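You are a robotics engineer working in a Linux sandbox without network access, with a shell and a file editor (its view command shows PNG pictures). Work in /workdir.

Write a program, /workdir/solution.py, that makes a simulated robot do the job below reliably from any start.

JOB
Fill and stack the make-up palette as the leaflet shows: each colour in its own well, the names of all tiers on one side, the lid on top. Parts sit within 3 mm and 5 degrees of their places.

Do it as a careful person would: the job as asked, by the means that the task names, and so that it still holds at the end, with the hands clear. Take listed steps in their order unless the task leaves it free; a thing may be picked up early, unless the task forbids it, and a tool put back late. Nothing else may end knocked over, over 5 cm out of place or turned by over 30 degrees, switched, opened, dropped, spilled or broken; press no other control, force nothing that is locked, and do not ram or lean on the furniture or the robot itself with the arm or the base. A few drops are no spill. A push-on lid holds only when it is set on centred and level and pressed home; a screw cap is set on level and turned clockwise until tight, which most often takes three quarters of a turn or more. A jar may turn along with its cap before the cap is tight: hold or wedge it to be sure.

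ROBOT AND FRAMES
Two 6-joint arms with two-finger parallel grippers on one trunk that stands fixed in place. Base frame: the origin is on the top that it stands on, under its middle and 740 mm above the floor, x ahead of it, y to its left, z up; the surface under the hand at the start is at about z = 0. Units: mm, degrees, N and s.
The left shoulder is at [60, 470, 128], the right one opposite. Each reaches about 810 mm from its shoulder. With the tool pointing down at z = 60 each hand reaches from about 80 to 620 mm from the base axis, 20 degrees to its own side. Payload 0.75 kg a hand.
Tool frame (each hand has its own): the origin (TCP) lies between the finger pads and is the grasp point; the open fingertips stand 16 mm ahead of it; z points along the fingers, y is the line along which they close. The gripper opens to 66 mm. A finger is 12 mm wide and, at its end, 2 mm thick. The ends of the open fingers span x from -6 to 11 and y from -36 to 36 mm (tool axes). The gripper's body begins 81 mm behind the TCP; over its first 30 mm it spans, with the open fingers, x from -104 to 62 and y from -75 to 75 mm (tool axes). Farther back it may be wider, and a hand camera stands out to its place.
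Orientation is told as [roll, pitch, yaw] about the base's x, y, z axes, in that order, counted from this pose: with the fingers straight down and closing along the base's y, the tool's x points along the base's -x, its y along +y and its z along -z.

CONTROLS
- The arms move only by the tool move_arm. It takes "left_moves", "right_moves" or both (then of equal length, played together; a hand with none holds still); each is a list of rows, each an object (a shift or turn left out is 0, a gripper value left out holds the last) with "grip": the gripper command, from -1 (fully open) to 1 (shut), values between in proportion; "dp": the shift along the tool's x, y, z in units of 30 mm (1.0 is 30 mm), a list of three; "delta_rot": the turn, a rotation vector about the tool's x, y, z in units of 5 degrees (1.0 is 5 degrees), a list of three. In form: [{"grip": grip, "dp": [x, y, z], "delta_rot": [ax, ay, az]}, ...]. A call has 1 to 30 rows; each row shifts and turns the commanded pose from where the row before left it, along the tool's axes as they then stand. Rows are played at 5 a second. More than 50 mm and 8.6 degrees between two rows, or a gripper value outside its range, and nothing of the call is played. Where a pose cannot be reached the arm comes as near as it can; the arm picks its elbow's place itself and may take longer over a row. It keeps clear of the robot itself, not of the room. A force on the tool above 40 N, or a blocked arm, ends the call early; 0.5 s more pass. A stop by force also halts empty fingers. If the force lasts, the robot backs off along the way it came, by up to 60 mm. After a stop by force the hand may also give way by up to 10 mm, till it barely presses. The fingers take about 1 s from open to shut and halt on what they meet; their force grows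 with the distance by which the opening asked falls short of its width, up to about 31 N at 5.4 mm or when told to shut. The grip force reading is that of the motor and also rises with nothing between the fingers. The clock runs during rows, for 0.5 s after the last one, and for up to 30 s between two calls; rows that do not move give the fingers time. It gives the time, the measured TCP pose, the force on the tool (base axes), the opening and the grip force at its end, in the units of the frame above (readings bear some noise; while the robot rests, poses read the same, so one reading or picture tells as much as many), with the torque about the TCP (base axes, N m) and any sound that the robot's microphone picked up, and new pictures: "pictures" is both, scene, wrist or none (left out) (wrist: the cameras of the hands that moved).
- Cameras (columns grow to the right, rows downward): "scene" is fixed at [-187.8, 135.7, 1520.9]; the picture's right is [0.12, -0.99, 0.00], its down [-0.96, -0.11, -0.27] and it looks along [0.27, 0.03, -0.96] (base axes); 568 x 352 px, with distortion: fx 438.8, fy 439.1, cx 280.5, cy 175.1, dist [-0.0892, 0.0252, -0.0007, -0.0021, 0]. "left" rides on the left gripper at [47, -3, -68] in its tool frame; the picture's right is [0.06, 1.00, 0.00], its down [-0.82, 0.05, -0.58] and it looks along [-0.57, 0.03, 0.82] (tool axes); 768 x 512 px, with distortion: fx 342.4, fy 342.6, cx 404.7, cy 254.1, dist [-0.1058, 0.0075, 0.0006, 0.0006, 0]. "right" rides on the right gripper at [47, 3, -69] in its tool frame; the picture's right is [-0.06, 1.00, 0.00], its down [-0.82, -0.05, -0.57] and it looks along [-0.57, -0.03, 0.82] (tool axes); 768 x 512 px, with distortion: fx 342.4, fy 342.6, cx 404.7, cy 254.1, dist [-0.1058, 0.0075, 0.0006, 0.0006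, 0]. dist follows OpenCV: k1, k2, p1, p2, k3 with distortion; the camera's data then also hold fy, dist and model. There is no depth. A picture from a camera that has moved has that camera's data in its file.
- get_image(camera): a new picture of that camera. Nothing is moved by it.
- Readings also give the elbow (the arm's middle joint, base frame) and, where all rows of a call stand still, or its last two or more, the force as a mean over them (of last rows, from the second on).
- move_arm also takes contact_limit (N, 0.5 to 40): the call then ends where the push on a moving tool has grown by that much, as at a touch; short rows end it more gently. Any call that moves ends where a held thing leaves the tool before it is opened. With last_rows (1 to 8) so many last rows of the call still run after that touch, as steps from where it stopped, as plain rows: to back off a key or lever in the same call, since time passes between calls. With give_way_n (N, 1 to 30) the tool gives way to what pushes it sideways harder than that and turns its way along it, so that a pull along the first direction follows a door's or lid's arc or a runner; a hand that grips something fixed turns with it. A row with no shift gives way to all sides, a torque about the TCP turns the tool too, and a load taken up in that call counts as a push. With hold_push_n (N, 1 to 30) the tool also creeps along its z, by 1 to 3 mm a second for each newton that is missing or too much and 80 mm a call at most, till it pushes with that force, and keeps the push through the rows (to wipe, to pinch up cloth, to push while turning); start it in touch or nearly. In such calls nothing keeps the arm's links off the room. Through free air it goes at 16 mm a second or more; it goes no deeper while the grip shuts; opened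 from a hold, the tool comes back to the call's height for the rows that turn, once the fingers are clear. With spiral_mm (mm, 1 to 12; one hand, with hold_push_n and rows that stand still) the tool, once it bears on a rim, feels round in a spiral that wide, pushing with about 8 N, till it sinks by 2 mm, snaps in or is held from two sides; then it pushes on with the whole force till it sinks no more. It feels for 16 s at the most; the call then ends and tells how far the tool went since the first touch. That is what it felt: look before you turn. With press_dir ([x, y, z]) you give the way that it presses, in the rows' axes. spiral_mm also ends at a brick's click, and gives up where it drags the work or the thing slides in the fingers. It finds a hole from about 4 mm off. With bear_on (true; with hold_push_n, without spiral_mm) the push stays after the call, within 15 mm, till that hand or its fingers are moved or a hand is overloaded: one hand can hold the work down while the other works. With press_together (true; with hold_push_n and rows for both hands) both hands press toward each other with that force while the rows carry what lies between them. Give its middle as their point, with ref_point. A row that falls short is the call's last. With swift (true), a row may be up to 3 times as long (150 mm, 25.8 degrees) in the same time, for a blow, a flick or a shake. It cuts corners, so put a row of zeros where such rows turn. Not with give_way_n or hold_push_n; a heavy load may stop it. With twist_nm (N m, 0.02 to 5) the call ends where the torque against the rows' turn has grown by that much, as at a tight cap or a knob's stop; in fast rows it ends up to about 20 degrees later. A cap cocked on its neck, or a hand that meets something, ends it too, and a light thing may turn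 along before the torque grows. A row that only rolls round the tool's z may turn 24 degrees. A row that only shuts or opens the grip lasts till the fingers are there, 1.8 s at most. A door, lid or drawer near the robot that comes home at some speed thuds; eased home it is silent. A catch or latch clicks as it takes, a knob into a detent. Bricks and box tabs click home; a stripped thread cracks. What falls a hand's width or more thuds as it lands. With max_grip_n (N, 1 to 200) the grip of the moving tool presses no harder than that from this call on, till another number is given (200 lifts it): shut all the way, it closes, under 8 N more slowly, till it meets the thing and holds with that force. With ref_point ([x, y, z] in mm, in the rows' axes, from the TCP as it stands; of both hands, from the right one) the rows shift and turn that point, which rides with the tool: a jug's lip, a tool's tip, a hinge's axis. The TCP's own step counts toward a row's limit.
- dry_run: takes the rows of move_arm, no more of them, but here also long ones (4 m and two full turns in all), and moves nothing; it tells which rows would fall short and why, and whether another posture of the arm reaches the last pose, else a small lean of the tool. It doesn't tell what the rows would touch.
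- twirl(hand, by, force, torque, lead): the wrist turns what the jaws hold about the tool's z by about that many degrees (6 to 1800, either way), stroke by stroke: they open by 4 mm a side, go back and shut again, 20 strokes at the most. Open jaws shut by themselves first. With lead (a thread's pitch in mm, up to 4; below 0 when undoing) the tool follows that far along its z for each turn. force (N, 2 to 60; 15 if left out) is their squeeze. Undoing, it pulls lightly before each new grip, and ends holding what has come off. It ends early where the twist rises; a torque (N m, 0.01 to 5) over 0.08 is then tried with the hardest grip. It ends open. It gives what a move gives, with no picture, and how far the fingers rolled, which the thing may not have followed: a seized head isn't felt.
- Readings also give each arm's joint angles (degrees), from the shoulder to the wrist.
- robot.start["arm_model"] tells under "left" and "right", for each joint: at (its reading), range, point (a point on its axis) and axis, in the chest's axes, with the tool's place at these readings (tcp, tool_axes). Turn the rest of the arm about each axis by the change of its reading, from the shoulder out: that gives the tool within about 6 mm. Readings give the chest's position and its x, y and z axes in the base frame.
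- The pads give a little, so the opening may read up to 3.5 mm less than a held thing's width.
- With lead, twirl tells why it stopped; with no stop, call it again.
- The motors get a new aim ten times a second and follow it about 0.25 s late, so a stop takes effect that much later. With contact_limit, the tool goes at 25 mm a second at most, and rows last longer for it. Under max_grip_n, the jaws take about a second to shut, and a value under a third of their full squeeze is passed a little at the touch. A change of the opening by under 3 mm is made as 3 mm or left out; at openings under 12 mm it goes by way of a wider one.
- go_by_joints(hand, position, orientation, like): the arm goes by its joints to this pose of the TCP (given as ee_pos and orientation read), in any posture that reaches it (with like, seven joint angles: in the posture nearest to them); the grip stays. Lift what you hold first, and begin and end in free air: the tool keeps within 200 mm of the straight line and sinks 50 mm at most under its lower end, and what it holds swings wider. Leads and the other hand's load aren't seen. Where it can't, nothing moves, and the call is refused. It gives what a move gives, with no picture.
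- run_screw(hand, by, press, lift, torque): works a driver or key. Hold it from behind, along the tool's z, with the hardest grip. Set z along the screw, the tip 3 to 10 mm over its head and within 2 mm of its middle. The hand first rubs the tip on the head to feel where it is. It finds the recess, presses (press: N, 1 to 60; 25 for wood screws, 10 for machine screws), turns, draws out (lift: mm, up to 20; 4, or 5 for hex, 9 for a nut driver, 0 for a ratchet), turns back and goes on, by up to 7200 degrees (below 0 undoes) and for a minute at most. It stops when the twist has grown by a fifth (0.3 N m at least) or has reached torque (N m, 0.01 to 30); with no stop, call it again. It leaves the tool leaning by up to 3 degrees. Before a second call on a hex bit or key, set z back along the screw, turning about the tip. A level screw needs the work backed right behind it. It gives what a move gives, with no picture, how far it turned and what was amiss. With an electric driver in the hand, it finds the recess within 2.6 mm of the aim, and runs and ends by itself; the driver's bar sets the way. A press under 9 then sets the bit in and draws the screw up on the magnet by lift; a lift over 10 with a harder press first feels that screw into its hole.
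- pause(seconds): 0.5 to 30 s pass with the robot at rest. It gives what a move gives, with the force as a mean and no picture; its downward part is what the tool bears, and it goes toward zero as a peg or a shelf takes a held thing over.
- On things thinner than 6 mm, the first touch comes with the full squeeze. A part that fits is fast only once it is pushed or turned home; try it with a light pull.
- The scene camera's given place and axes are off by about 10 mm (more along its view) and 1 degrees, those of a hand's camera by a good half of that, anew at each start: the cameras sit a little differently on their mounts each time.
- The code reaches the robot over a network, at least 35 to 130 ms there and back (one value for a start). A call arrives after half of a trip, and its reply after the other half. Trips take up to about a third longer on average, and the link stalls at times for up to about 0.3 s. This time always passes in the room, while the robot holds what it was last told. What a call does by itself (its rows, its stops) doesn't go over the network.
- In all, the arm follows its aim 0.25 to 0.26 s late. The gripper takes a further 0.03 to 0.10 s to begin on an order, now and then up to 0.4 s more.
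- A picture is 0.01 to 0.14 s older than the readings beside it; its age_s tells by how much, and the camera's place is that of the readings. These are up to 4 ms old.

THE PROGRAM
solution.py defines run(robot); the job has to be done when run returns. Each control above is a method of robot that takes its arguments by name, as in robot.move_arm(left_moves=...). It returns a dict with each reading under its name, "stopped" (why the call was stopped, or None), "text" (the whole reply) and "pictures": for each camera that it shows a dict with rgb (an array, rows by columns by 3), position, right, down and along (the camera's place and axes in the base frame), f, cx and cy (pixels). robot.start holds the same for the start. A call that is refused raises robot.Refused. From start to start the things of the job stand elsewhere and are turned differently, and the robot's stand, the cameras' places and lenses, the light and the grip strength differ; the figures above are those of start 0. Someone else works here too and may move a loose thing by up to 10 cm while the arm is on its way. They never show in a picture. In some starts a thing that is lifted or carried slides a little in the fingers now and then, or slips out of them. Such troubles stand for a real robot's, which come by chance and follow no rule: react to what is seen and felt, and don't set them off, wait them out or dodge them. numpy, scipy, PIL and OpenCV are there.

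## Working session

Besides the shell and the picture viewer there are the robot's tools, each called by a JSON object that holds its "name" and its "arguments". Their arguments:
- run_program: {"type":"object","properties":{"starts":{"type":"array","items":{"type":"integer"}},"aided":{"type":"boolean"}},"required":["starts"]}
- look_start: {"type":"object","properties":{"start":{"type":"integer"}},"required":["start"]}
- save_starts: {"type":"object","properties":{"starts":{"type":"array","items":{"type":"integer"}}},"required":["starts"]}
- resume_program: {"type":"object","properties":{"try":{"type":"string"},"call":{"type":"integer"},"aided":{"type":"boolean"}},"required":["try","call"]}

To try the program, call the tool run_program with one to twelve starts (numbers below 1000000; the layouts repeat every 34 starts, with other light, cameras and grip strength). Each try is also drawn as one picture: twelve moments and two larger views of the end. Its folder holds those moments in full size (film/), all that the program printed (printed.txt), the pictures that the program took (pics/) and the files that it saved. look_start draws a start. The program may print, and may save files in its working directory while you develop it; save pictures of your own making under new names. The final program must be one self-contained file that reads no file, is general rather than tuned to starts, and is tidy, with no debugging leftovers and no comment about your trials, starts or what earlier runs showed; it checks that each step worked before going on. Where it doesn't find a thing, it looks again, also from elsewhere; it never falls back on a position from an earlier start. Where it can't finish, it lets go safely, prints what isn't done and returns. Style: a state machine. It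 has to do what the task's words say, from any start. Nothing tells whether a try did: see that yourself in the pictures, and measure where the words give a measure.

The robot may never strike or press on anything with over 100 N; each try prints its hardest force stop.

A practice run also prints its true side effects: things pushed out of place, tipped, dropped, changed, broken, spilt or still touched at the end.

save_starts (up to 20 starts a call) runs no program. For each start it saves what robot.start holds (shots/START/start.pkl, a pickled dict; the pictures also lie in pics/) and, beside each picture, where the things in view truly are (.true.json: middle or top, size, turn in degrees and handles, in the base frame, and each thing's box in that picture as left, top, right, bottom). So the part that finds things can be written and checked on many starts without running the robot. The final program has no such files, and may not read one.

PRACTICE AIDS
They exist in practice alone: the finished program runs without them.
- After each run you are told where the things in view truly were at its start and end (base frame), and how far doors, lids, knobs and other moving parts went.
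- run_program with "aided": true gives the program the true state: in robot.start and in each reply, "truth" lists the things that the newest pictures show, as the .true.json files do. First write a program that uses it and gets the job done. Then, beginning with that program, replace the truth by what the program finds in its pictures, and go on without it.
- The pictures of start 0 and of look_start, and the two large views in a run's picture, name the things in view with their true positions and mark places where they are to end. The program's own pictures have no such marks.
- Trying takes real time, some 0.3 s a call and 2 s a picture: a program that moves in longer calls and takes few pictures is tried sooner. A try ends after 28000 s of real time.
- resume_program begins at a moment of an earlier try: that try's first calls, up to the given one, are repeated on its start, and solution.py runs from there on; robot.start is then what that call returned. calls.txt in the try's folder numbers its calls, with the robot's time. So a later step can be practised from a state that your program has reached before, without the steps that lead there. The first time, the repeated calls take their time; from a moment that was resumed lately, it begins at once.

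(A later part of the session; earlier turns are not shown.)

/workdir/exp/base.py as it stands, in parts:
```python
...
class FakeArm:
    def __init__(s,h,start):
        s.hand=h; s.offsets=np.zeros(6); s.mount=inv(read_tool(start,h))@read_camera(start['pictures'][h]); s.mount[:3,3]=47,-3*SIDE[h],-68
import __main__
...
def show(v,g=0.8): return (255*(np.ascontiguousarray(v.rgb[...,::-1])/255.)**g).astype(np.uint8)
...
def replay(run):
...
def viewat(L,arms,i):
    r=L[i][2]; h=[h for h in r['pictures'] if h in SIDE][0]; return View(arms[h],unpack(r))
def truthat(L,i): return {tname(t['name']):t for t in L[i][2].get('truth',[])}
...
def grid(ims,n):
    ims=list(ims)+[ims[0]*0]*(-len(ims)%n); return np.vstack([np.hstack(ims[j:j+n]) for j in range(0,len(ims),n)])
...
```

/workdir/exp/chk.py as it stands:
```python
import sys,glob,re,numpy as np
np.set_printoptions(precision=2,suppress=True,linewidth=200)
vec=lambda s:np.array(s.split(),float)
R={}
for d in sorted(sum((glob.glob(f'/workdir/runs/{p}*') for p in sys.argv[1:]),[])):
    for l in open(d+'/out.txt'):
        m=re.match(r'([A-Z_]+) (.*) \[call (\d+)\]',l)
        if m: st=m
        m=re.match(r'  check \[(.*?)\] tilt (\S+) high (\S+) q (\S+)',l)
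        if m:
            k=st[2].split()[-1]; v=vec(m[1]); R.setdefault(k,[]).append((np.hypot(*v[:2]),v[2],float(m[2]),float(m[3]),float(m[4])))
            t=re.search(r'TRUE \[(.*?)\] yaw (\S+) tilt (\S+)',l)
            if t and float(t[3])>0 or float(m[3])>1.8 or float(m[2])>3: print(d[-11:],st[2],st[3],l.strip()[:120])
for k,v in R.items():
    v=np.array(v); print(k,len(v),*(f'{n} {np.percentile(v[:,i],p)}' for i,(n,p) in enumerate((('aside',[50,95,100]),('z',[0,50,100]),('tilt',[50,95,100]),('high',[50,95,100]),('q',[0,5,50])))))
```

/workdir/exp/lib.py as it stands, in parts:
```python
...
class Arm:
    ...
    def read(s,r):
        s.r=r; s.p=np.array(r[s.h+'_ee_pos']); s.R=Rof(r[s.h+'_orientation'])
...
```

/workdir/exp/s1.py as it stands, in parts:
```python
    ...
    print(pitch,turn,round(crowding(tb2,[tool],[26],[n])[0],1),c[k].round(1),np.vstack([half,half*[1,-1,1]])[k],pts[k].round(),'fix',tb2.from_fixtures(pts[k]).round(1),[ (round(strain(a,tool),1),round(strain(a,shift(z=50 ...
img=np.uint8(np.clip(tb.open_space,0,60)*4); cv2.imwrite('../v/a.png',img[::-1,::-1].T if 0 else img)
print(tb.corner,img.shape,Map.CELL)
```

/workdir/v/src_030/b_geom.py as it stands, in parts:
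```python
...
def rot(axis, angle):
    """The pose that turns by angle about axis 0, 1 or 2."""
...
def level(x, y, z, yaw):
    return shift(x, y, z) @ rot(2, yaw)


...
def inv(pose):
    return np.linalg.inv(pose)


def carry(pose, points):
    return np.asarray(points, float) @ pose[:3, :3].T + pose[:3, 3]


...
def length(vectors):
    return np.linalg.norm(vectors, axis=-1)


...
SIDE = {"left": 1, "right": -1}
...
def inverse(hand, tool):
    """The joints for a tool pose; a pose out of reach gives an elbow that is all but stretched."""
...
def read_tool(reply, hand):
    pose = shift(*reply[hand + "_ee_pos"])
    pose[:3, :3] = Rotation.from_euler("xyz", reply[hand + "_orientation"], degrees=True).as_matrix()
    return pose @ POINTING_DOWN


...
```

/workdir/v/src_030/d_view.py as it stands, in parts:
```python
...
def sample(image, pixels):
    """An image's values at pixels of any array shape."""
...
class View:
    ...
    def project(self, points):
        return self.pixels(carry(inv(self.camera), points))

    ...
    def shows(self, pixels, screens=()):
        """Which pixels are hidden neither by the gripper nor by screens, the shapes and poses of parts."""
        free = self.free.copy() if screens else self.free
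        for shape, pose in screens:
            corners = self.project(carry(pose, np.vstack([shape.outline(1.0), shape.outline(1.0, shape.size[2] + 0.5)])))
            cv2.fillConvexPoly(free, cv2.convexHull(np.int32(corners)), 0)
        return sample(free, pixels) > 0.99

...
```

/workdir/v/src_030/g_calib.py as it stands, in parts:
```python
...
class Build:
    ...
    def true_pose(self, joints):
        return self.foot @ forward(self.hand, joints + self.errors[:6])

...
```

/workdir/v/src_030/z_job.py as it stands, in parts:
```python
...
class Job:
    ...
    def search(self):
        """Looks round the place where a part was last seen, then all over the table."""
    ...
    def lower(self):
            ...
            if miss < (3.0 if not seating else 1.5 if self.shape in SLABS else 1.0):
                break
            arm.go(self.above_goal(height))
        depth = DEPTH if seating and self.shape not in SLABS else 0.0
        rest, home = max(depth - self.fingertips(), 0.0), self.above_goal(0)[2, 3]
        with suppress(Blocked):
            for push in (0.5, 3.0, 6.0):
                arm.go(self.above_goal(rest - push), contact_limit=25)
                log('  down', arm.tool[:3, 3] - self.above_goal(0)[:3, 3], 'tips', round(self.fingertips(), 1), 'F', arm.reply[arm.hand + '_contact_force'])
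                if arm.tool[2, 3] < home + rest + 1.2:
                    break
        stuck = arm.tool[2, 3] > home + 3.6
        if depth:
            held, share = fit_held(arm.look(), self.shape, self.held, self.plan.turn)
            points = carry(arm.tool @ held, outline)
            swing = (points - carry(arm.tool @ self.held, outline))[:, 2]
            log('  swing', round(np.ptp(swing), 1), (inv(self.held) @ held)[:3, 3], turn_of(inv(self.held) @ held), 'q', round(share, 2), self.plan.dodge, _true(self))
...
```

View /workdir/runs/030_start12/film.png

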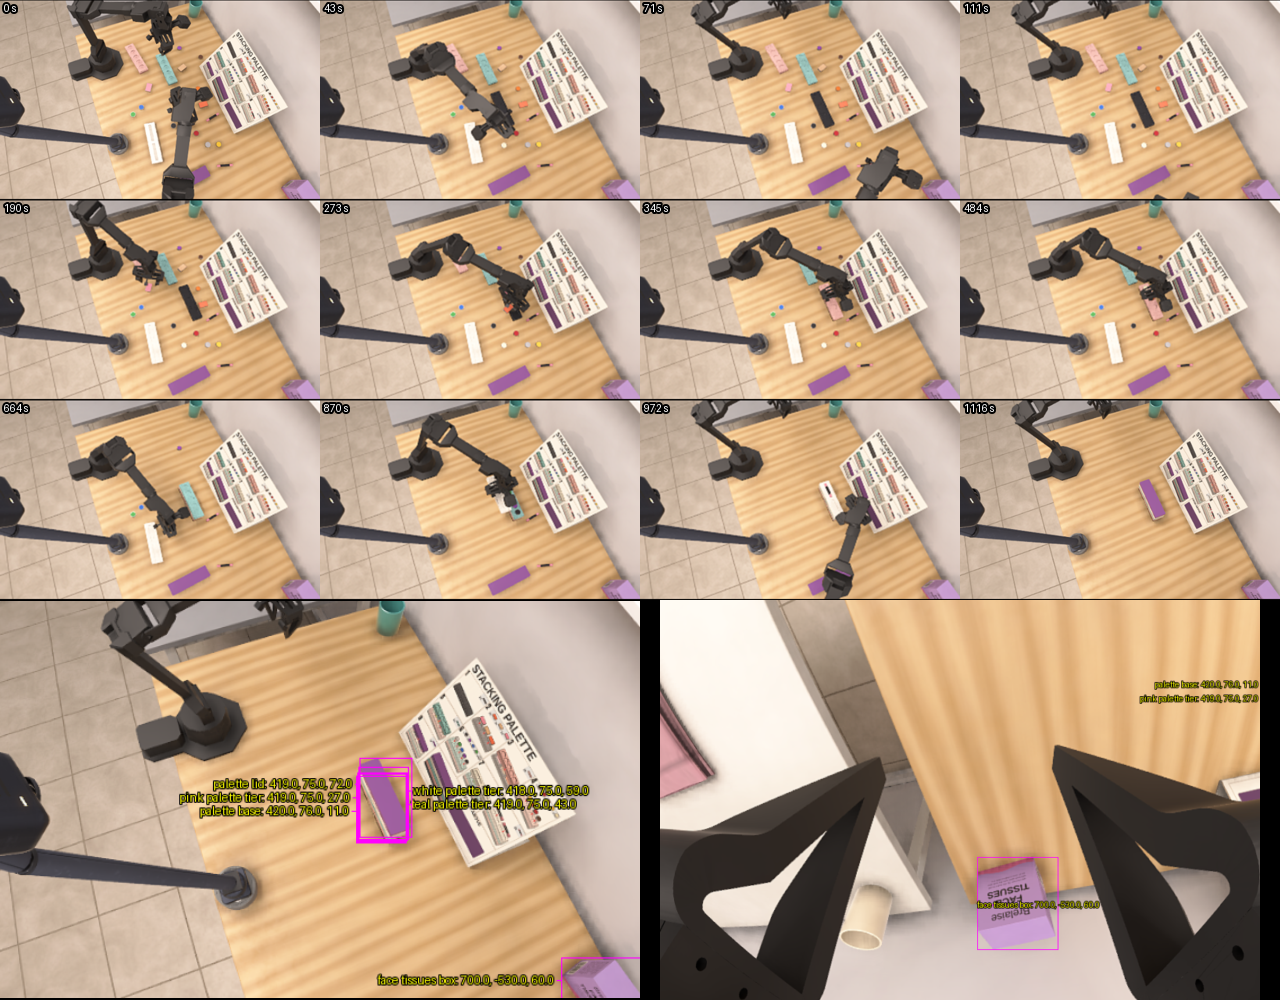

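```bash
cd /workdir; grep -n "lid \[call" runs/030_start12/out.txt runs/030_start1/out.txt runs/030_start26/out.txt | grep -E "APPROACH|CHECK|GRASP"; ls runs/030_start12/pics | tail -30 | tr '\n' ' '
```

```text
runs/030_start12/out.txt:510:APPROACH lid [call 393]
runs/030_start12/out.txt:512:GRASP lid [call 395]
runs/030_start12/out.txt:526:APPROACH lid [call 406]
runs/030_start12/out.txt:528:GRASP lid [call 408]
runs/030_start12/out.txt:541:CHECK lid [call 418]
runs/030_start1/out.txt:509:APPROACH lid [call 419]
runs/030_start1/out.txt:511:GRASP lid [call 421]
runs/030_start1/out.txt:525:APPROACH lid [call 432]
runs/030_start1/out.txt:527:GRASP lid [call 434]
runs/030_start1/out.txt:540:CHECK lid [call 444]
runs/030_start26/out.txt:494:APPROACH lid [call 376]
runs/030_start26/out.txt:496:GRASP lid [call 378]
runs/030_start26/out.txt:509:CHECK lid [call 389]
432_left.json 432_left.png 434_left.json 434_left.png 437_left.json 437_left.png 439_left.json 439_left.png 441_left.json 441_left.png 444_left.json 444_left.png 447_right.json 447_right.png 448_right.json 448_right.png 450_right.json 450_right.png 461_left.json 461_left.png 462_left.json 462_left.png 464_left.json 464_left.png 466_left.json 466_left.png 468_left.json 468_left.png 472_left.json 472_left.png 
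```

```bash
cd /workdir/exp; cat > lidlook.py <<'EOF'
from base import *
run='030_start12'
L,arms=replay(run)
pose=level(419,75,0,0)
ims=[]
# all pictures before the lid is taken: rectify both long sides from the best view
txt=open(f'../runs/{run}/out.txt').read()
m=re.search(r'found lid \[(.*?)\] (\S+)',txt); p=np.array(m[1].split(),float); pose=level(p[0],p[1],0,float(m[2])); print(p,m[2])
V=[viewat(L,arms,i) for i in range(1,394) if any(h in SIDE for h in (L[i][2].get('pictures') or ()))]
for turn in (0,180):
    T=pose@rot(2,turn)
    X,Z=np.meshgrid(np.arange(-105,105,.25),np.arange(20,-3,-.25)); P=carry(T,np.stack([X,X*0-27,Z],-1))
    def sc(v):
        e=carry(inv(T),v.camera[:3,3])-[0,-27,8]; return v.shows(v.project(P[::8,::8])).mean()*(-e[1])/length(e)**2
    for v in sorted(V,key=lambda v:-sc(v))[:3]: ims.append(sample(v.rgb,v.project(P))[...,::-1].astype(np.uint8))
a=np.vstack(ims); b=cv2.imread(f'../runs/{run}/pics/462_left.png'); b=cv2.resize(b,(840,560))
cv2.imwrite('../v/a.png',np.vstack([a,b]))
EOF
rm -f ../v/a.png; timeout 550 python3 lidlook.py
```

```text
  calibration [(array([0.44, 0.85]), np.float64(0.98), array([ 0.01, -0.17,  0.18, -1.67, -1.25,  1.08,  2.26, -3.04,  5.15, -0.62, -0.33,  0.03, -1.13,  1.38, -0.13, -0.18,  0.07])), (array([0.3 , 0.91]), np.float64(0.99), array([-1.12, -0.32,  0.16,  1.54,  2.13, -3.49,  3.75,  3.41, -7.41, -0.15, -0.09,  0.46,  1.26, -1.03, -0.6 , -0.1 ,  0.12]))]
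[ 252.35 -279.68   -0.27] 4.1
```

View /workdir/v/a.png

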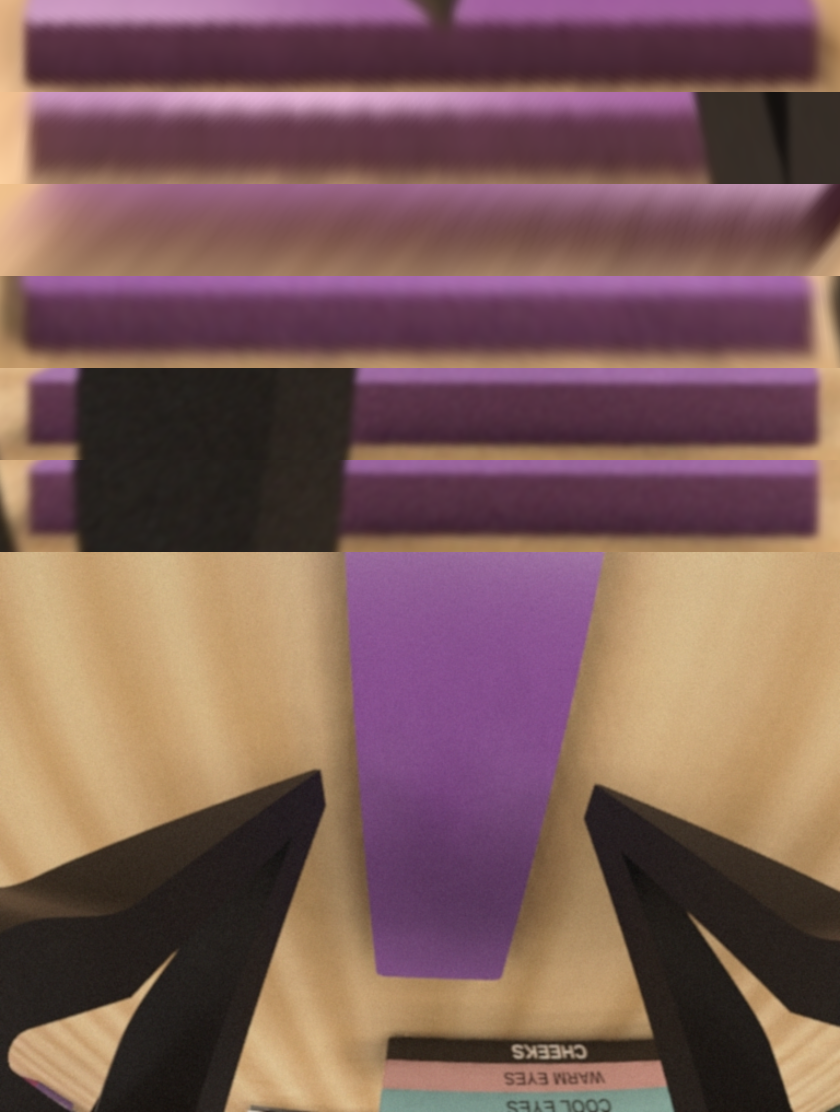

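{"name": "run_program", "arguments": {"starts": [14,29,30,31,32,33], "aided": true}}

```text
start 14: the program ran to its end; ended at 974 s after 410 calls; force stops 0; side effects: none; picture: runs/031_start14/film.png
truly, at the start (base frame, mm): palette base middle [332.0, -59.0, 11.0], turned -89.0 degrees; pink blush pan middle [455.0, -38.0, 5.0], turned 27.0 degrees; beige blush pan middle [456.0, 299.0, 5.0], turned -79.0 degrees; orange blush pan middle [467.0, 25.0, 5.0], turned -179.0 degrees; pink palette tier middle [110.0, 265.0, 11.0], turned -129.0 degrees; cream eyeshadow pan middle [157.0, -102.0, 6.0], turned -159.0 degrees; yellow eyeshadow pan middle [217.0, -60.0, 6.0], turned 54.0 degrees; orange eyeshadow pan middle [381.0, 202.0, 6.0], turned 15.0 degrees; red eyeshadow pan middle [435.0, -128.0, 6.0], turned 31.0 degrees; brown eyeshadow pan middle [310.0, 81.0, 6.0], turned 11.0 degrees; teal palette tier middle [279.0, 219.0, 11.0], turned -104.0 degrees; silver eyeshadow pan middle [458.0, -456.0, 6.0], turned -41.0 degrees; green eyeshadow pan middle [198.0, 31.0, 6.0], turned -92.0 degrees; blue eyeshadow pan middle [372.0, 78.0, 6.0], turned -51.0 degrees; purple eyeshadow pan middle [469.0, 123.0, 6.0], turned 171.0 degrees; black eyeshadow pan middle [477.0, -290.0, 6.0], turned -39.0 degrees
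truly, at the end (base frame, mm): palette base middle [333.0, -60.0, 11.0], turned -89.0 degrees; pink palette tier middle [333.0, -60.0, 27.0], turned -89.0 degrees; teal palette tier middle [332.0, -60.0, 43.0], turned -89.0 degrees; green eyeshadow pan middle [331.0, -23.0, 54.0], turned 102.0 degrees; blue eyeshadow pan middle [332.0, -60.0, 54.0], turned -30.0 degrees; purple eyeshadow pan middle [333.0, -97.0, 54.0], turned 94.0 degrees; black eyeshadow pan middle [334.0, -133.0, 54.0], turned 105.0 degrees; white palette tier middle [332.0, -60.0, 59.0], turned -89.0 degrees; eyeshadow applicator middle [331.0, -14.0, 69.0], turned -89.0 degrees; palette lid middle [332.0, -60.0, 72.0], turned 91.0 degrees; pen pot middle [700.0, 530.0, 50.0], turned -99.0 degrees; face tissues box middle [700.0, -630.0, 60.0], turned -81.0 degrees
calls 410 real 901
F [-0.5, 0.1, 7.6]
RELEASE lid [call 406]
CHECK lid [call 408]
  check [-0.02 -0.42  0.1 ] tilt 0.3 high 0.7 q 0.87 TRUE?
CHOOSE lid [call 409]
FINISH lid [call 409]
The palette is filled and closed.

start 29: the program ran to its end; ended at 1024 s after 459 calls; force stops 0; side effects: none; picture: runs/031_start29/film.png
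truly, at the start (base frame, mm): palette base middle [324.0, -65.0, 11.0], turned 8.0 degrees; pink blush pan middle [510.0, -185.0, 5.0], turned -119.0 degrees; beige blush pan middle [483.0, 58.0, 5.0], turned 108.0 degrees; orange blush pan middle [515.0, 224.0, 5.0], turned -40.0 degrees; pink palette tier middle [206.0, 241.0, 11.0], turned -152.0 degrees; cream eyeshadow pan middle [179.0, -55.0, 6.0], turned -13.0 degrees; yellow eyeshadow pan middle [440.0, -161.0, 6.0], turned 72.0 degrees; orange eyeshadow pan middle [364.0, 34.0, 6.0], turned 73.0 degrees; red eyeshadow pan middle [415.0, 25.0, 6.0], turned -103.0 degrees; brown eyeshadow pan middle [293.0, -163.0, 6.0], turned 42.0 degrees; teal palette tier middle [386.0, 209.0, 11.0], turned 104.0 degrees; silver eyeshadow pan middle [477.0, -256.0, 6.0], turned 4.0 degrees; green eyeshadow pan middle [177.0, 108.0, 6.0], turned 33.0 degrees; blue eyeshadow pan middle [233.0, -202.0, 6.0], turned -94.0 degrees; purple eyeshadow pan middle [495.0, 150.0, 6.0], turned -133.0 degrees; black eyeshadow pan middle [473.0, -330.0, 6.0], turned -39.0 degrees
truly, at the end (base frame, mm): palette base middle [325.0, -65.0, 11.0], turned 8.0 degrees; pink palette tier middle [325.0, -65.0, 27.0], turned 8.0 degrees; teal palette tier middle [325.0, -65.0, 43.0], turned 8.0 degrees; silver eyeshadow pan middle [253.0, -76.0, 54.0], turned -50.0 degrees; green eyeshadow pan middle [290.0, -70.0, 54.0], turned -23.0 degrees; blue eyeshadow pan middle [326.0, -65.0, 54.0], turned 128.0 degrees; purple eyeshadow pan middle [362.0, -60.0, 54.0], turned -154.0 degrees; white palette tier middle [326.0, -65.0, 59.0], turned 8.0 degrees; palette lid middle [326.0, -65.0, 72.0], turned -172.0 degrees; face tissues box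 middle [700.0, -630.0, 60.0], turned -81.0 degrees; pen pot middle [700.0, 530.0, 50.0], turned -99.0 degrees
calls 459 real 964
9 F [-0.4, 0.5, 16.2]
RELEASE lid [call 455]
CHECK lid [call 457]
  check [0.4  1.11 0.67] tilt 0.5 high 1.6 q 0.86 TRUE?
CHOOSE lid [call 458]
FINISH lid [call 458]
The palette is filled and closed.

start 30: the program ran to its end; ended at 1284 s after 549 calls; force stops 0; side effects: none; picture: runs/031_start30/film.png
truly, at the start (base frame, mm): palette base middle [172.0, 224.0, 11.0], turned 157.0 degrees; pink blush pan middle [415.0, 18.0, 5.0], turned 109.0 degrees; beige blush pan middle [306.0, -58.0, 5.0], turned 105.0 degrees; orange blush pan middle [492.0, 296.0, 5.0], turned -80.0 degrees; pink palette tier middle [456.0, 471.0, 11.0], turned 72.0 degrees; cream eyeshadow pan middle [481.0, -114.0, 6.0], turned -126.0 degrees; yellow eyeshadow pan middle [525.0, -315.0, 6.0], turned -20.0 degrees; orange eyeshadow pan middle [400.0, 155.0, 6.0], turned 24.0 degrees; red eyeshadow pan middle [510.0, -195.0, 6.0], turned 140.0 degrees; brown eyeshadow pan middle [419.0, 97.0, 6.0], turned 82.0 degrees; teal palette tier middle [342.0, 348.0, 11.0], turned -85.0 degrees; silver eyeshadow pan middle [518.0, -250.0, 6.0], turned 16.0 degrees; green eyeshadow pan middle [181.0, 48.0, 6.0], turned -17.0 degrees; blue eyeshadow pan middle [460.0, 192.0, 6.0], turned 161.0 degrees; purple eyeshadow pan middle [314.0, 108.0, 6.0], turned -119.0 degrees; black eyeshadow pan middle [137.0, -6.0, 6.0], turned -170.0 degrees
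truly, at the end (base frame, mm): palette lid middle [174.0, 226.0, 72.0], turned -23.0 degrees; face tissues box middle [700.0, -530.0, 60.0], turned -81.0 degrees
calls 549 real 1136
.1 F [0.5, 0.6, 10.2]
RELEASE lid [call 544]
CHECK lid [call 546]
  check [0.7  0.04 0.36] tilt 0.4 high 1.0 q 0.85 TRUE?
CHOOSE lid [call 547]
FINISH lid [call 547]
The palette is filled and closed.

start 31: the program ran to its end; ended at 932 s after 375 calls; force stops 0; side effects: none; picture: runs/031_start31/film.png
truly, at the start (base frame, mm): palette base middle [325.0, 100.0, 11.0], turned -90.0 degrees; pink blush pan middle [302.0, -46.0, 5.0], turned 93.0 degrees; beige blush pan middle [483.0, 70.0, 5.0], turned 98.0 degrees; orange blush pan middle [509.0, 358.0, 5.0], turned -53.0 degrees; pink palette tier middle [234.0, 323.0, 11.0], turned -86.0 degrees; cream eyeshadow pan middle [433.0, 373.0, 6.0], turned -109.0 degrees; yellow eyeshadow pan middle [292.0, -120.0, 6.0], turned -46.0 degrees; orange eyeshadow pan middle [466.0, 164.0, 6.0], turned -66.0 degrees; red eyeshadow pan middle [410.0, 39.0, 6.0], turned -106.0 degrees; brown eyeshadow pan middle [606.0, 381.0, 6.0], turned 93.0 degrees; teal palette tier middle [366.0, 373.0, 11.0], turned 89.0 degrees; silver eyeshadow pan middle [389.0, -162.0, 6.0], turned 98.0 degrees; green eyeshadow pan middle [211.0, 103.0, 6.0], turned 168.0 degrees; blue eyeshadow pan middle [243.0, 181.0, 6.0], turned -127.0 degrees; purple eyeshadow pan middle [400.0, 236.0, 6.0], turned -152.0 degrees; black eyeshadow pan middle [428.0, 89.0, 6.0], turned -20.0 degrees
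truly, at the end (base frame, mm): palette base middle [325.0, 100.0, 11.0], turned -90.0 degrees; pink palette tier middle [326.0, 100.0, 27.0], turned -90.0 degrees; teal palette tier middle [326.0, 99.0, 43.0], turned -90.0 degrees; white palette tier middle [327.0, 99.0, 59.0], turned -90.0 degrees; eyeshadow applicator middle [327.0, 51.0, 69.0], turned 90.0 degrees; eyeshadow applicator middle [327.0, 146.0, 69.0], turned -90.0 degrees; palette lid middle [327.0, 99.0, 72.0], turned 90.0 degrees; face tissues box middle [700.0, -480.0, 60.0], turned -81.0 degrees
calls 375 real 857
[-2.8, -4.3, -3.8]
RELEASE lid [call 371]
CHECK lid [call 373]
  check [ 0.03 -0.05 -0.23] tilt 0.2 high 0.0 q 0.86 TRUE?
CHOOSE lid [call 374]
FINISH lid [call 374]
The palette is filled and closed.

start 32: the program ran to its end; ended at 1063 s after 444 calls; force stops 0; side effects: none; picture: runs/031_start32/film.png
truly, at the start (base frame, mm): palette base middle [325.0, 50.0, 11.0], turned -90.0 degrees; pink blush pan middle [429.0, 277.0, 5.0], turned 79.0 degrees; beige blush pan middle [179.0, 54.0, 5.0], turned 75.0 degrees; orange blush pan middle [434.0, 178.0, 5.0], turned 73.0 degrees; pink palette tier middle [238.0, 305.0, 11.0], turned -75.0 degrees; cream eyeshadow pan middle [220.0, 162.0, 6.0], turned 170.0 degrees; yellow eyeshadow pan middle [415.0, -52.0, 6.0], turned -13.0 degrees; orange eyeshadow pan middle [458.0, 413.0, 6.0], turned -72.0 degrees; red eyeshadow pan middle [362.0, -88.0, 6.0], turned 26.0 degrees; brown eyeshadow pan middle [255.0, 109.0, 6.0], turned 154.0 degrees; teal palette tier middle [340.0, 328.0, 11.0], turned -86.0 degrees; silver eyeshadow pan middle [601.0, -258.0, 6.0], turned -21.0 degrees; green eyeshadow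 pan middle [421.0, 79.0, 6.0], turned -50.0 degrees; blue eyeshadow pan middle [401.0, -156.0, 6.0], turned 149.0 degrees; purple eyeshadow pan middle [607.0, 314.0, 6.0], turned -173.0 degrees; black eyeshadow pan middle [452.0, -315.0, 6.0], turned -66.0 degrees
truly, at the end (base frame, mm): palette base middle [325.0, 50.0, 11.0], turned -90.0 degrees; pink palette tier middle [326.0, 50.0, 27.0], turned -90.0 degrees; teal palette tier middle [326.0, 51.0, 43.0], turned -90.0 degrees; silver eyeshadow pan middle [326.0, 124.0, 54.0], turned 11.0 degrees; green eyeshadow pan middle [326.0, 88.0, 54.0], turned 141.0 degrees; blue eyeshadow pan middle [326.0, 51.0, 54.0], turned -114.0 degrees; purple eyeshadow pan middle [326.0, 14.0, 54.0], turned 150.0 degrees; white palette tier middle [326.0, 50.0, 59.0], turned -90.0 degrees; eyeshadow applicator middle [326.0, 3.0, 69.0], turned -90.0 degrees; eyeshadow applicator middle [326.0, 97.0, 69.0], turned -90.0 degrees; palette lid middle [326.0, 50.0, 72.0], turned 90.0 degrees; face tissues box middle [700.0, -530.0, 60.0], turned -81.0 degrees
calls 444 real 942
F [2.0, 3.5, 10.7]
RELEASE lid [call 440]
CHECK lid [call 442]
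  check [ 0.43 -0.21  0.74] tilt 0.3 high 1.3 q 0.86 TRUE?
CHOOSE lid [call 443]
FINISH lid [call 443]
The palette is filled and closed.

start 33: the program ran to its end; ended at 1060 s after 446 calls; force stops 0; side effects: none; picture: runs/031_start33/film.png
truly, at the start (base frame, mm): palette base middle [307.0, 83.0, 11.0], turned -83.0 degrees; pink blush pan middle [463.0, -124.0, 5.0], turned 166.0 degrees; beige blush pan middle [488.0, 77.0, 5.0], turned -71.0 degrees; orange blush pan middle [357.0, 396.0, 5.0], turned 12.0 degrees; pink palette tier middle [87.0, 227.0, 11.0], turned 14.0 degrees; cream eyeshadow pan middle [158.0, 36.0, 6.0], turned 69.0 degrees; yellow eyeshadow pan middle [380.0, 151.0, 6.0], turned -88.0 degrees; orange eyeshadow pan middle [485.0, 289.0, 6.0], turned 139.0 degrees; red eyeshadow pan middle [176.0, -58.0, 6.0], turned 40.0 degrees; brown eyeshadow pan middle [461.0, -3.0, 6.0], turned -84.0 degrees; teal palette tier middle [261.0, 332.0, 11.0], turned -73.0 degrees; silver eyeshadow pan middle [73.0, -85.0, 6.0], turned -23.0 degrees; green eyeshadow pan middle [451.0, 151.0, 6.0], turned 75.0 degrees; blue eyeshadow pan middle [399.0, 286.0, 6.0], turned -99.0 degrees; purple eyeshadow pan middle [387.0, 217.0, 6.0], turned -76.0 degrees; black eyeshadow pan middle [395.0, 0.0, 6.0], turned 178.0 degrees
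truly, at the end (base frame, mm): palette base middle [307.0, 83.0, 11.0], turned -83.0 degrees; pink palette tier middle [307.0, 83.0, 27.0], turned -83.0 degrees; teal palette tier middle [307.0, 83.0, 43.0], turned -84.0 degrees; white palette tier middle [307.0, 82.0, 59.0], turned -84.0 degrees; eyeshadow applicator middle [302.0, 129.0, 69.0], turned -84.0 degrees; eyeshadow applicator middle [312.0, 35.0, 69.0], turned -84.0 degrees; palette lid middle [307.0, 82.0, 72.0], turned -84.0 degrees; face tissues box middle [700.0, -530.0, 60.0], turned -81.0 degrees
calls 446 real 979
 F [1.1, 1.3, 5.3]
RELEASE lid [call 442]
CHECK lid [call 444]
  check [-0.19 -0.42 -0.48] tilt 0.4 high 0.2 q 0.86 TRUE?
CHOOSE lid [call 445]
FINISH lid [call 445]
The palette is filled and closed.
```

```bash
cd /workdir; python3 exp/sumry.py 031; python3 exp/chk.py 030 031 | cut -c1-180
```

```text
031_start14 calls 409 relays 1
   LOWER@232 brown pan: it does not go down
   ~green pan@287 held [ 0.12 -0.03 -2.87] [-0.08  0.19 -0.  ] slid 2.9 q 0.75 opening 25.9
   ~first applicator@371 held [ 0.3   0.02 -2.19] [ 0.   -0.34  0.02] slid 2.4 q 0.77 opening 10.2
   FINISH@409 The palette is filled and closed.
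031_start29 calls 458 relays 3
   LOWER@221 orange pan: it does not go down
   INSPECT@241 red pan: the fingers are not at the right height
   LOWER@250 red pan: it does not go down
   LOWER@360 purple pan: it does not go down
   FINISH@458 The palette is filled and closed.
031_start30 calls 547 relays 7
   LOWER@50 pink blush: it does not go down
   INSPECT@71 beige blush: the fingers are not at the right height
   INSPECT@271 brown pan: the fingers are not at the right height
   LOWER@281 brown pan: it does not go down
   INSPECT@486 second applicator: the fingers are not at the right height
   FINISH@547 The palette is filled and closed.
031_start31 calls 374 relays 2
   ~lid@366 held [ 0.4   0.04 -4.71] [-0.01  0.13  0.03] slid 5.0 q 0.83 opening 53.4
   FINISH@374 The palette is filled and closed.
031_start32 calls 443 relays 1
   ALIGN@47 pink blush: a move ended early (stopped in row 10 (left hand): the held thing left the tool; the commanded pos
   RECOVER@48 pink blush: the pink blush is not where it was
   INSPECT@155 yellow pan: the fingers are not at the right height
   INSPECT@160 yellow pan: the fingers are not at the right height
   LIFT@352 white tier: a move ended early (stopped in row 8 (right hand): the held thing left the tool; the commanded pos
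   RECOVER@353 white tier: the white tier is not where it was
   INSPECT@386 first applicator: the fingers are not at the right height
   INSPECT@391 first applicator: the fingers are not at the right height
   !first applicator@407 check [-0.71 -0.42 -0.11] tilt 0.3 high 0.1 q 0.74 TRUE [122. 172. -64.] yaw -39 tilt 0
   INSPECT@413 second applicator: the fingers are not at the right height
   FINISH@443 The palette is filled and closed.
031_start33 calls 445 relays 2
   ~orange blush@98 held [ 0.73  0.01 -3.49] [-0.02 -3.23  0.06] slid 4.9 q 0.78 opening 29.4
   LOWER@171 cream pan: it does not go down
   GRASP@205 orange pan: the orange pan is not where it was
   GRASP@240 brown pan: the fingers did not get it
   FINISH@445 The palette is filled and closed.
at grasp 142 xy [0.65 1.32 2.37] z [-2.91 -1.2   0.04  1.01  2.8 ]
gripped 142 xy [0.54 1.44 2.38] z [-7.77 -1.41  0.02  1.5   4.54]
down 164 xy [0.5  1.1  1.87] z [-1.43 -0.21  0.85  2.47  5.84]
stages [  0 127  31   5   1] slid [2.9  4.96 4.99]
030_start27 silver pan 236 check [0.42 0.46 0.48] tilt 6.6 high 2.0 q 0.86 TRUE [-0.2  0.9  0. ] yaw 127 tilt 0
031_start14 silver pan 280 check [ 0.53  0.02 -0.09] tilt 6.6 high 1.4 q 0.89 TRUE [-0.   0.3  0. ] yaw 175 tilt 0
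031_start30 silver pan 342 check [-0.28  0.08 -0.39] tilt 3.7 high 0.5 q 0.75 TRUE [ 0.4 -0.4  0. ] yaw -97 tilt 0
031_start31 yellow pan 155 check [ 0.28 -0.28 -0.41] tilt 3.3 high 0.4 q 1.0 TRUE [0.5 0.  0. ] yaw -145 tilt 0
031_start32 pink blush 64 check [-0.45  0.08  1.55] tilt 1.3 high 2.0 q 1.0 TRUE [0. 0. 0.] yaw 180 tilt 0
031_start32 pink blush 64 check [-0.4   0.52  1.28] tilt 2.7 high 2.3 q 1.0 TRUE [0. 0. 0.] yaw 180 tilt 0
blush 38 aside [0.41 0.61 0.76] z [-0.64  0.34  1.55] tilt [0.85 1.87 2.7 ] high [0.7  1.57 2.3 ] q [1. 1. 1.]
tier 36 aside [0.51 1.27 1.4 ] z [-0.96 -0.07  0.93] tilt [0.3 0.6 0.9] high [0.25 0.77 1.1 ] q [0.63 0.65 0.69]
pan 122 aside [0.4  0.83 1.03] z [-1.12 -0.07  1.39] tilt [0.7  1.99 6.6 ] high [0.1  1.39 2.  ] q [0.75 0.97 1.  ]
applicator 24 aside [0.64 1.28 1.42] z [-0.57 -0.13  0.52] tilt [0.75 1.57 1.9 ] high [0.4  1.18 1.5 ] q [0.66 0.67 0.71]
lid 12 aside [0.45 1.38 1.62] z [-0.48  0.13  0.94] tilt [0.4 0.5 0.5] high [0.75 1.65 1.7 ] q [0.85 0.86 0.86]
```

```bash
cd /workdir; for s in 30 32 33; do echo == $s; grep -E "^GRASP|gripped|at grasp|  plan|right height|did not get|calibration" runs/031_start$s/out.txt | grep -B5 -A3 -E "right height|did not get" | cut -c1-130; done | head -130
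```

```text
== 30
  gripped 29.2 [-1.45  0.04  0.38] [-0.04  0.41 -0.03] q 0.72 tips 4.9
  plan left turn 180 -180 lean (-10, 0) cost 1.2 spot False
GRASP beige blush [call 68]
  at grasp [-0.97  0.28 -0.52]
  gripped 29.2 [-2.08 -0.03  4.54] [ 0.04 -0.05 -0.11] q 0.69 tips 0.2
beige blush: the fingers are not at the right height
GRASP beige blush [call 73]
  at grasp [-0.38  2.34 -1.2 ]
  gripped 29.2 [-2.38 -0.03  1.25] [-0.05  0.12 -0.05] q 0.72 tips 3.5
--
  gripped 26.0 [0.41 0.04 2.02] [ 0.02  0.22 -0.05] q 0.72 tips 3.3
  plan left turn 0 0 lean (0, 0) cost 0.0 spot False
GRASP brown pan [call 268]
  at grasp [ 0.31  1.78 -1.47]
  gripped 25.8 [-1.33 -0.03  4.34] [-0.51 -0.37  0.26] q 0.67 tips 0.8
brown pan: the fingers are not at the right height
GRASP brown pan [call 273]
  at grasp [-1.05  0.82 -0.15]
  gripped 25.8 [0.39 0.01 0.39] [-0.2  -0.03 -0.13] q 0.72 tips 4.9
--
  gripped 10.2 [0.39 0.03 1.54] [ 0.11 -0.06 -0.24] q 0.7 tips 2.9
  plan right turn 180 -180 lean (20, 0) cost 12.7 spot [140.   0.]
GRASP second applicator [call 483]
  at grasp [-0.48  0.26 -1.45]
  gripped 10.0 [ 0.12  0.03 -3.36] [-0.23  0.1  -0.32] q 0.65 tips 7.8
second applicator: the fingers are not at the right height
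GRASP second applicator [call 488]
  at grasp [-0.54 -0.25 -2.91]
  gripped 10.2 [-0.08  0.03  0.18] [-0.04  0.25 -0.21] q 0.65 tips 4.3
== 32
  gripped 26.0 [-0.32  0.11 -0.55] [ 0.33  0.04 -0.13] q 0.72 tips 5.8
  plan right turn 0 135 lean (-20, 0) cost 4.7 spot False
GRASP yellow pan [call 152]
  at grasp [ 0.29 -0.14 -0.11]
  gripped 25.9 [ 1.51 -0.01  2.34] [0.06 0.03 0.09] q 0.72 tips 2.0
yellow pan: the fingers are not at the right height
GRASP yellow pan [call 157]
  at grasp [-0.87 -0.75 -0.54]
  gripped 25.9 [ 1.65 -0.01  2.34] [-0.02  0.43 -0.15] q 0.75 tips 2.0
yellow pan: the fingers are not at the right height
GRASP yellow pan [call 162]
  at grasp [-0.99 -1.09 -0.8 ]
  gripped 25.9 [ 2.18 -0.    0.96] [ 0.14  0.07 -0.27] q 0.72 tips 3.4
--
  gripped 53.6 [-0.41  0.04  1.05] [ 0.07 -0.27  0.08] q 0.61 tips 3.7
  plan right turn 0 0 lean (20, 0) cost 5.9 spot False
GRASP first applicator [call 383]
  at grasp [-0.03 -0.36  0.25]
  gripped 10.1 [ 0.17 -0.12  2.25] [-0.13  0.08 -0.03] q 0.66 tips 2.2
first applicator: the fingers are not at the right height
GRASP first applicator [call 388]
  at grasp [ 0.28 -0.24 -0.5 ]
  gripped 10.2 [ 0.5  -0.08  2.53] [ 0.09 -0.17  0.04] q 0.68 tips 2.0
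first applicator: the fingers are not at the right height
GRASP first applicator [call 393]
  at grasp [0.15 0.34 0.14]
  gripped 10.2 [-0.09 -0.1   2.33] [-0.1   0.02 -0.  ] q 0.65 tips 2.2
  plan right turn 0 180 lean (-20, 0) cost 4.7 spot False
GRASP second applicator [call 410]
  at grasp [-0.2  -0.57 -0.86]
  gripped 10.2 [ 1.1  -0.1   2.53] [-0.04 -0.23  0.09] q 0.76 tips 1.9
second applicator: the fingers are not at the right height
GRASP second applicator [call 415]
  at grasp [0.77 0.92 0.45]
  gripped 10.2 [-1.06 -0.05 -0.31] [ 0.08  0.27 -0.32] q 0.76 tips 4.7
== 33
  gripped 25.9 [ 0.73  0.38 -2.24] [-0.36  0.1  -0.05] q 0.72 tips 7.5
  plan right turn 210 -210 lean (10, 0) cost 4.5 spot False
GRASP brown pan [call 240]
  at grasp [2.26 0.09 1.26]
  gripped 0.0 [-1.81 -1.34 -7.77] [ 0.16  0.71 -0.01] q 0.47 tips 12.5
brown pan: the fingers did not get it
  plan left turn 240 -240 lean (-20, 0) cost 4.7 spot False
GRASP brown pan [call 248]
  at grasp [ 0.29 -0.26  0.19]
```

```bash
cd /workdir; grep -n -A22 "^PREPARE brown pan" runs/031_start33/out.txt | cut -c1-170 | head -44; grep -n "calibration" runs/031_start33/out.txt runs/031_start30/out.txt runs/031_start32/out.txt | cut -c1-420; cat src/g_calib.py
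```

```text
244:PREPARE brown pan [call 238]
245-  plan right turn 210 -210 lean (10, 0) cost 4.5 spot False
246-APPROACH brown pan [call 238]
247-  sight brown pan [462.12  -1.15  -0.44] 33.9 moved [ 0.12 -0.92 -0.44] tilt 0.0 q 1.0 True
248-GRASP brown pan [call 240]
249-  sight brown pan [461.89  -1.33  -0.64] 48.6 moved [-0.28  0.05 -0.2 ] tilt 0.0 q 1.0 True
250-  at grasp [2.26 0.09 1.26]
251-  gripped 0.0 [-1.81 -1.34 -7.77] [ 0.16  0.71 -0.01] q 0.47 tips 12.5
252-brown pan: the fingers did not get it
253-CHOOSE brown pan [call 245]
254:PREPARE brown pan [call 246]
255-  plan left turn 240 -240 lean (-20, 0) cost 4.7 spot False
256-APPROACH brown pan [call 246]
257-  sight brown pan [467.31  -1.92  -0.5 ] 58.6 moved [ 3.17 -4.43  0.14] tilt 0.0 q 1.0 True
258-GRASP brown pan [call 248]
259-  sight brown pan [467.2   -2.19  -0.69] 53.3 moved [-0.27 -0.1  -0.2 ] tilt 0.0 q 0.97 True
260-  at grasp [ 0.29 -0.26  0.19]
261-  gripped 25.9 [0.54 0.56 0.74] [-0.8   0.42 -0.02] q 0.69 tips 3.7
262-INSPECT brown pan [call 253]
263-LIFT brown pan [call 253]
264-ALIGN brown pan [call 254]
265-  stands [ 5.2  5.3 26.7  5.9 27.5  2.9  3.4  3.5  4.2  4.3  5.3  4.7  5.   5.4  5.6  4.9  6.4  6.2  6.6  6.6]
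266-  sight pink tier [307.49  85.92  16.18] -83.1 moved [-0.93 -0.06  0.34] tilt 0.0 q 0.59 True
267-LOWER brown pan [call 255]
268-  at 11 miss 1.6 [ 0.61 -1.3  15.65]
269-  at 10 miss 1.28 [ 0.53 -0.99 11.86]
270-  at 9 miss 1.13 [-0.96  0.31 10.45]
271-  at 8 miss 0.81 [-0.06  0.71  7.35]
272-  down [-0.13 -0.56  2.26] tips 3.7 F [1.0, 1.0, 6.2]
273-  swing 0.0 [ 0.   -0.01  0.01] [-0.07 -0.06  0.  ] q 0.61 (0.0, 0.0) TRUE [-0.6 -0.8  2. ] yaw -12 tilt 1
274-RELEASE brown pan [call 262]
275-CHECK brown pan [call 264]
276-  sight pink tier [307.73  85.01  16.3 ] -83.5 moved [0.94 0.13 0.13] tilt 0.0 q 0.69 True
runs/031_start33/out.txt:2:  calibration [(array([0.28, 0.49]), np.float64(0.99), array([  0.11,   0.03,   0.14,  -0.35,  -0.6 ,   1.36,   2.58,   0.34, -11.53,  -0.2 ,   0.47,  -0.42,  -0.82,   1.79,   0.47,  -0.01,  -0.13])), (array([0.3 , 1.17]), np.float64(0.99), array([-1.02, -0.22, -0.49,  3.38,  0.62, -1.1 ,  4.41,  5.44, -2.88,  0.13, -0.14, -0.4 ,  0.93, -1.83, -1.04,  0.31,  0.38]))]
runs/031_start30/out.txt:2:  calibration [(array([0.28, 0.51]), np.float64(0.98), array([-1.67,  0.13, -0.16,  4.59,  0.13, -5.37,  4.99,  3.03, -1.57,  0.24,  0.46, -0.03, -2.45, -0.47, -0.35,  0.43, -0.14])), (array([0.33, 0.66]), np.float64(0.99), array([-0.89,  0.04,  0.12,  2.22,  2.06, -0.17,  3.98,  2.33, -0.09,  0.13,  0.15, -0.33,  2.61,  0.46, -0.2 ,  0.44, -0.09]))]
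runs/031_start32/out.txt:2:  calibration [(array([0.38, 0.83]), np.float64(0.99), array([ 0.32, -0.38, -0.12, -3.36, -1.56, -2.6 ,  3.9 , -0.62, -5.49, -0.34,  0.23,  0.32, -0.03,  1.39, -0.51, -0.04,  0.3 ])), (array([0.27, 0.59]), np.float64(0.99), array([-0.17,  0.3 , -0.12, -1.51,  1.7 ,  0.93, -5.02, -3.53,  1.91,  0.24,  0.02,  0.59,  0.01, -0.93, -0.4 , -0.38, -0.46]))]

# ------------------------------------------------------------------------------------- calibration

class Build:
    """How an arm truly stands: the errors of its joint readings, its camera's mount and its foot."""

    SPREAD = np.array([1.0, 0.5, 0.5, 2.5, 2.5, 2.5,  5.0, 5.0, 6.0, 0.5, 0.5, 0.5,  4.0, 4.0, 1.5, 0.4, 0.4])

    def __init__(self, hand, start):
        self.hand = hand
        self.drawn_mount = inv(read_tool(start, hand)) @ read_camera(start["pictures"][hand])
        self.drawn_mount[:3, 3] = 47.0, -3.0 * SIDE[hand], -68.0
        self.adopt(np.zeros(len(self.SPREAD)))

    def adopt(self, errors):
        self.errors = np.array(errors)
        self.mount = self.mount_with(errors[6:12])
        self.foot = shift(*shoulder(self.hand)) @ nudge([*errors[12:], 0]) @ shift(*-shoulder(self.hand))

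    def mount_with(self, change):
        return shift(*change[:3]) @ self.drawn_mount @ nudge([0, 0, 0, *change[3:]])

    def true_pose(self, joints):
        return self.foot @ forward(self.hand, joints + self.errors[:6])

    def joints_for(self, tool):
        return inverse(self.hand, inv(self.foot) @ tool) - self.errors[:6]


class FingerOutline:
    """The edges of the fingers in a picture; they tell how the camera sits on the hand."""

    def __init__(self, view):
        points, tangents = [], []
        for side, edge in zip((-1, 1), view.finger_edges()):
            shares = np.linspace(0.3, 0.93, 10), np.linspace(0.2, 0.8, 6), np.linspace(0.07, 0.9, 10)
            for a, b, share in zip(edge, edge[1:], shares):
                points.append(a + share[:, None] * (b - a))
                tangents.append(np.tile(side * (b - a) / length(b - a), (len(share), 1)))
        self.view, self.points = view, np.vstack(points)
        _, self.normals = image_normals(view, carry(view.tool, self.points), np.vstack(tangents) @ view.tool[:3, :3].T)
        self.change = self._search()
        for reach in (6, 3, 3):
            pixels = self._pixels(self.change)
            offsets, gradients, _ = edge_profiles(view, pixels, self.normals, reach)
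            strength, places = peaks_of(offsets, gradients.mean(2))
            self.found = strength.max(1) > 0.4
            self.edges = pixels + places[np.arange(len(pixels)), strength.argmax(1)][:, None] * self.normals
            self.change = solve(lambda x: self.misfit(x) / 0.4, self.change, Build.SPREAD[6:12], width=2)
        self.quality = np.exp(-self.misfit(self.change) ** 2).sum() / len(self.points)

    def _pixels(self, change):
        return self.view.pixels(carry(inv(self.view.arm.mount_with(change)), self.points))

    def _search(self):
        bright = cv2.GaussianBlur(np.log(self.view.rgb.max(2) + 10), (0, 0), 1.5)
        shifts = np.array(list(itertools.product(np.arange(-16, 16.1), np.arange(-14, 14.1), np.arange(-21, 21.1, 1.5))))
        pixels = self.view.pixels(carry(inv(self.view.arm.drawn_mount), self.points[::2] - shifts[:, None]))
        step = sample(bright, pixels + 3 * self.normals[::2]) - sample(bright, pixels - 3 * self.normals[::2])
        return np.r_[shifts[np.minimum(step, 0.5).sum(1).argmax()], 0, 0, 0]

    def misfit(self, change):
        return ((self._pixels(change) - self.edges) * self.normals).sum(1)[self.found]


def calibrate(arms, views):
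    """Fits both arms' errors so that all pictures agree on where the pans lie; tells whether they do."""
    fingers = []
    for arm in arms:
        outlines = [FingerOutline(view) for view in [view for view in views if view.arm is arm][:4]]
        fingers.append(max(outlines, key=lambda outline: outline.quality))
        arm.adopt(np.r_[arm.errors[:6], fingers[-1].change, arm.errors[12:]])
    for view in views:
        view.update()
    sightings = [(k, pan.names()[0], carry(pan.at(0), [0, 0, ROUND.size[2]]))
                 for k, view in enumerate(views) for pan in pans_in(view) if pan.among_wood()]
    names = sorted({name for _, name, _ in sightings})
    if len(names) < 4:
        return False
    places = []
    for name in names:
        points = np.array([point for _, other, point in sightings if other == name])
        places.append(points[np.minimum(length(points - points[:, None]), 40).sum(1).argmin()])
    in_view = [k for k, _, _ in sightings]
    of_pan = [names.index(name) for _, name, _ in sightings]
    pixels = np.array([views[k].project(point) for k, _, point in sightings])
    size = len(Build.SPREAD)

    def misfit(x):
        for k, arm in enumerate(arms):
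            arm.adopt(x[k * size:(k + 1) * size])
        cameras = inv(np.array([view.arm.true_pose(view.joints) @ view.arm.mount for view in views]))[in_view]
        points = (np.array(places) + x[2 * size:].reshape(-1, 2) @ np.eye(3)[:2])[of_pan]
        return views[0].pixels(np.einsum("nij,nj->ni", cameras[:, :3, :3], points) + cameras[:, :3, 3]) - pixels

    def residuals(x):
        pans = misfit(x).ravel() / 0.5
        return np.concatenate([pans, *(outline.misfit(arm.errors[6:12]) for arm, outline in zip(arms, fingers))])

    x = np.concatenate([arm.errors for arm in arms] + [np.zeros(2 * len(names))])
    for width in (40, 12, 4, 2):
        x = solve(residuals, x, np.r_[Build.SPREAD, Build.SPREAD, [100] * 2 * len(names)], rounds=3, width=width)
    errors = length(misfit(x))
    for view in views:
        view.update()
    log('  calibration', [(np.percentile(errors[[views[k].arm is arm for k in in_view]], [50, 90]), round(f.quality, 2), arm.errors) for arm, f in zip(arms, fingers)])
    return all(sum(views[k].arm is arm and error < 1.5 for k, error in zip(in_view, errors)) >= 20 for arm in arms)
```

```bash
cd /workdir/exp; cat > l33.py <<'EOF'
from base import *
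run='031_start33'
L,arms=replay(run)
ims=[]
for i in range(238,247):
    n,k,r=L[i]; h='right'
    T=truthat(L,i).get('brown pan')
    a=arms[h]; j=inverse(h,read_tool(r,h)) if h+'_ee_pos' in r else None
    if j is not None: print(i,n,a.true_pose(j)[:3,3],j,r[h+'_width'],r[h+'_contact_force'],T and (T['centre'],T['tilt']))
    if r.get('pictures') and h in r['pictures']: ims.append(cv2.resize(show(viewat(L,arms,i)),(600,400)))
cv2.imwrite('../v/a.png',grid(ims,2))
EOF
rm -f ../v/a.png; timeout 550 python3 l33.py | cut -c1-200 | tail -9
```

```text
238 go_by_joints [ 318.38 -515.78  260.72] [ -8.12 -18.4  103.02  -3.93  95.24   2.23] 65.9 [0.1, 0.6, -0.3] ([461.0, -3.0, 6.0], 0)
239 move_arm [ 318.38 -515.78  260.72] [ -8.12 -18.4  103.02  -3.93  95.24   2.23] 65.9 [0.7, 1.1, 0.7] ([461.0, -3.0, 6.0], 0)
240 move_arm [462.85  -7.98  74.51] [ 48.63  56.97  28.02   1.05  86.07 150.6 ] 65.9 [7.6, 9.8, 1.6] ([461.0, -3.0, 6.0], 0)
241 move_arm [459.45  -6.03  42.87] [ 48.94  56.53  34.89   1.19  80.05 150.34] 43.0 [9.6, 12.1, -0.1] ([461.0, -3.0, 6.0], 0)
242 move_arm [462.98  -6.82  21.45] [ 48.62  57.7   36.71   1.25  77.07 149.96] 43.0 [0.7, 0.8, 2.4] ([461.0, -3.0, 6.0], 0)
243 move_arm [465.68  -5.25  28.05] [ 48.55  57.78  35.36   1.23  77.62 149.85] 0.0 [4.2, 4.7, 1.3] ([466.0, -3.0, 6.0], 0)
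244 move_arm [467.26  -4.06  34.21] [ 48.57  57.87  34.04   1.04  78.39 149.86] 39.1 [-6.3, -7.6, -1.8] ([466.0, -3.0, 6.0], 0)
245 move_arm [468.73  -3.13  53.7 ] [ 48.56  58.19  29.75   0.95  81.96 149.76] 39.1 [-2.5, -2.5, -0.7] ([466.0, -3.0, 6.0], 0)
246 go_by_joints [468.72  -3.53  54.09] [ 48.55  58.19  29.65   0.9   82.14 149.75] 39.1 [1.6, 0.6, -0.2] ([466.0, -3.0, 6.0], 0)
```

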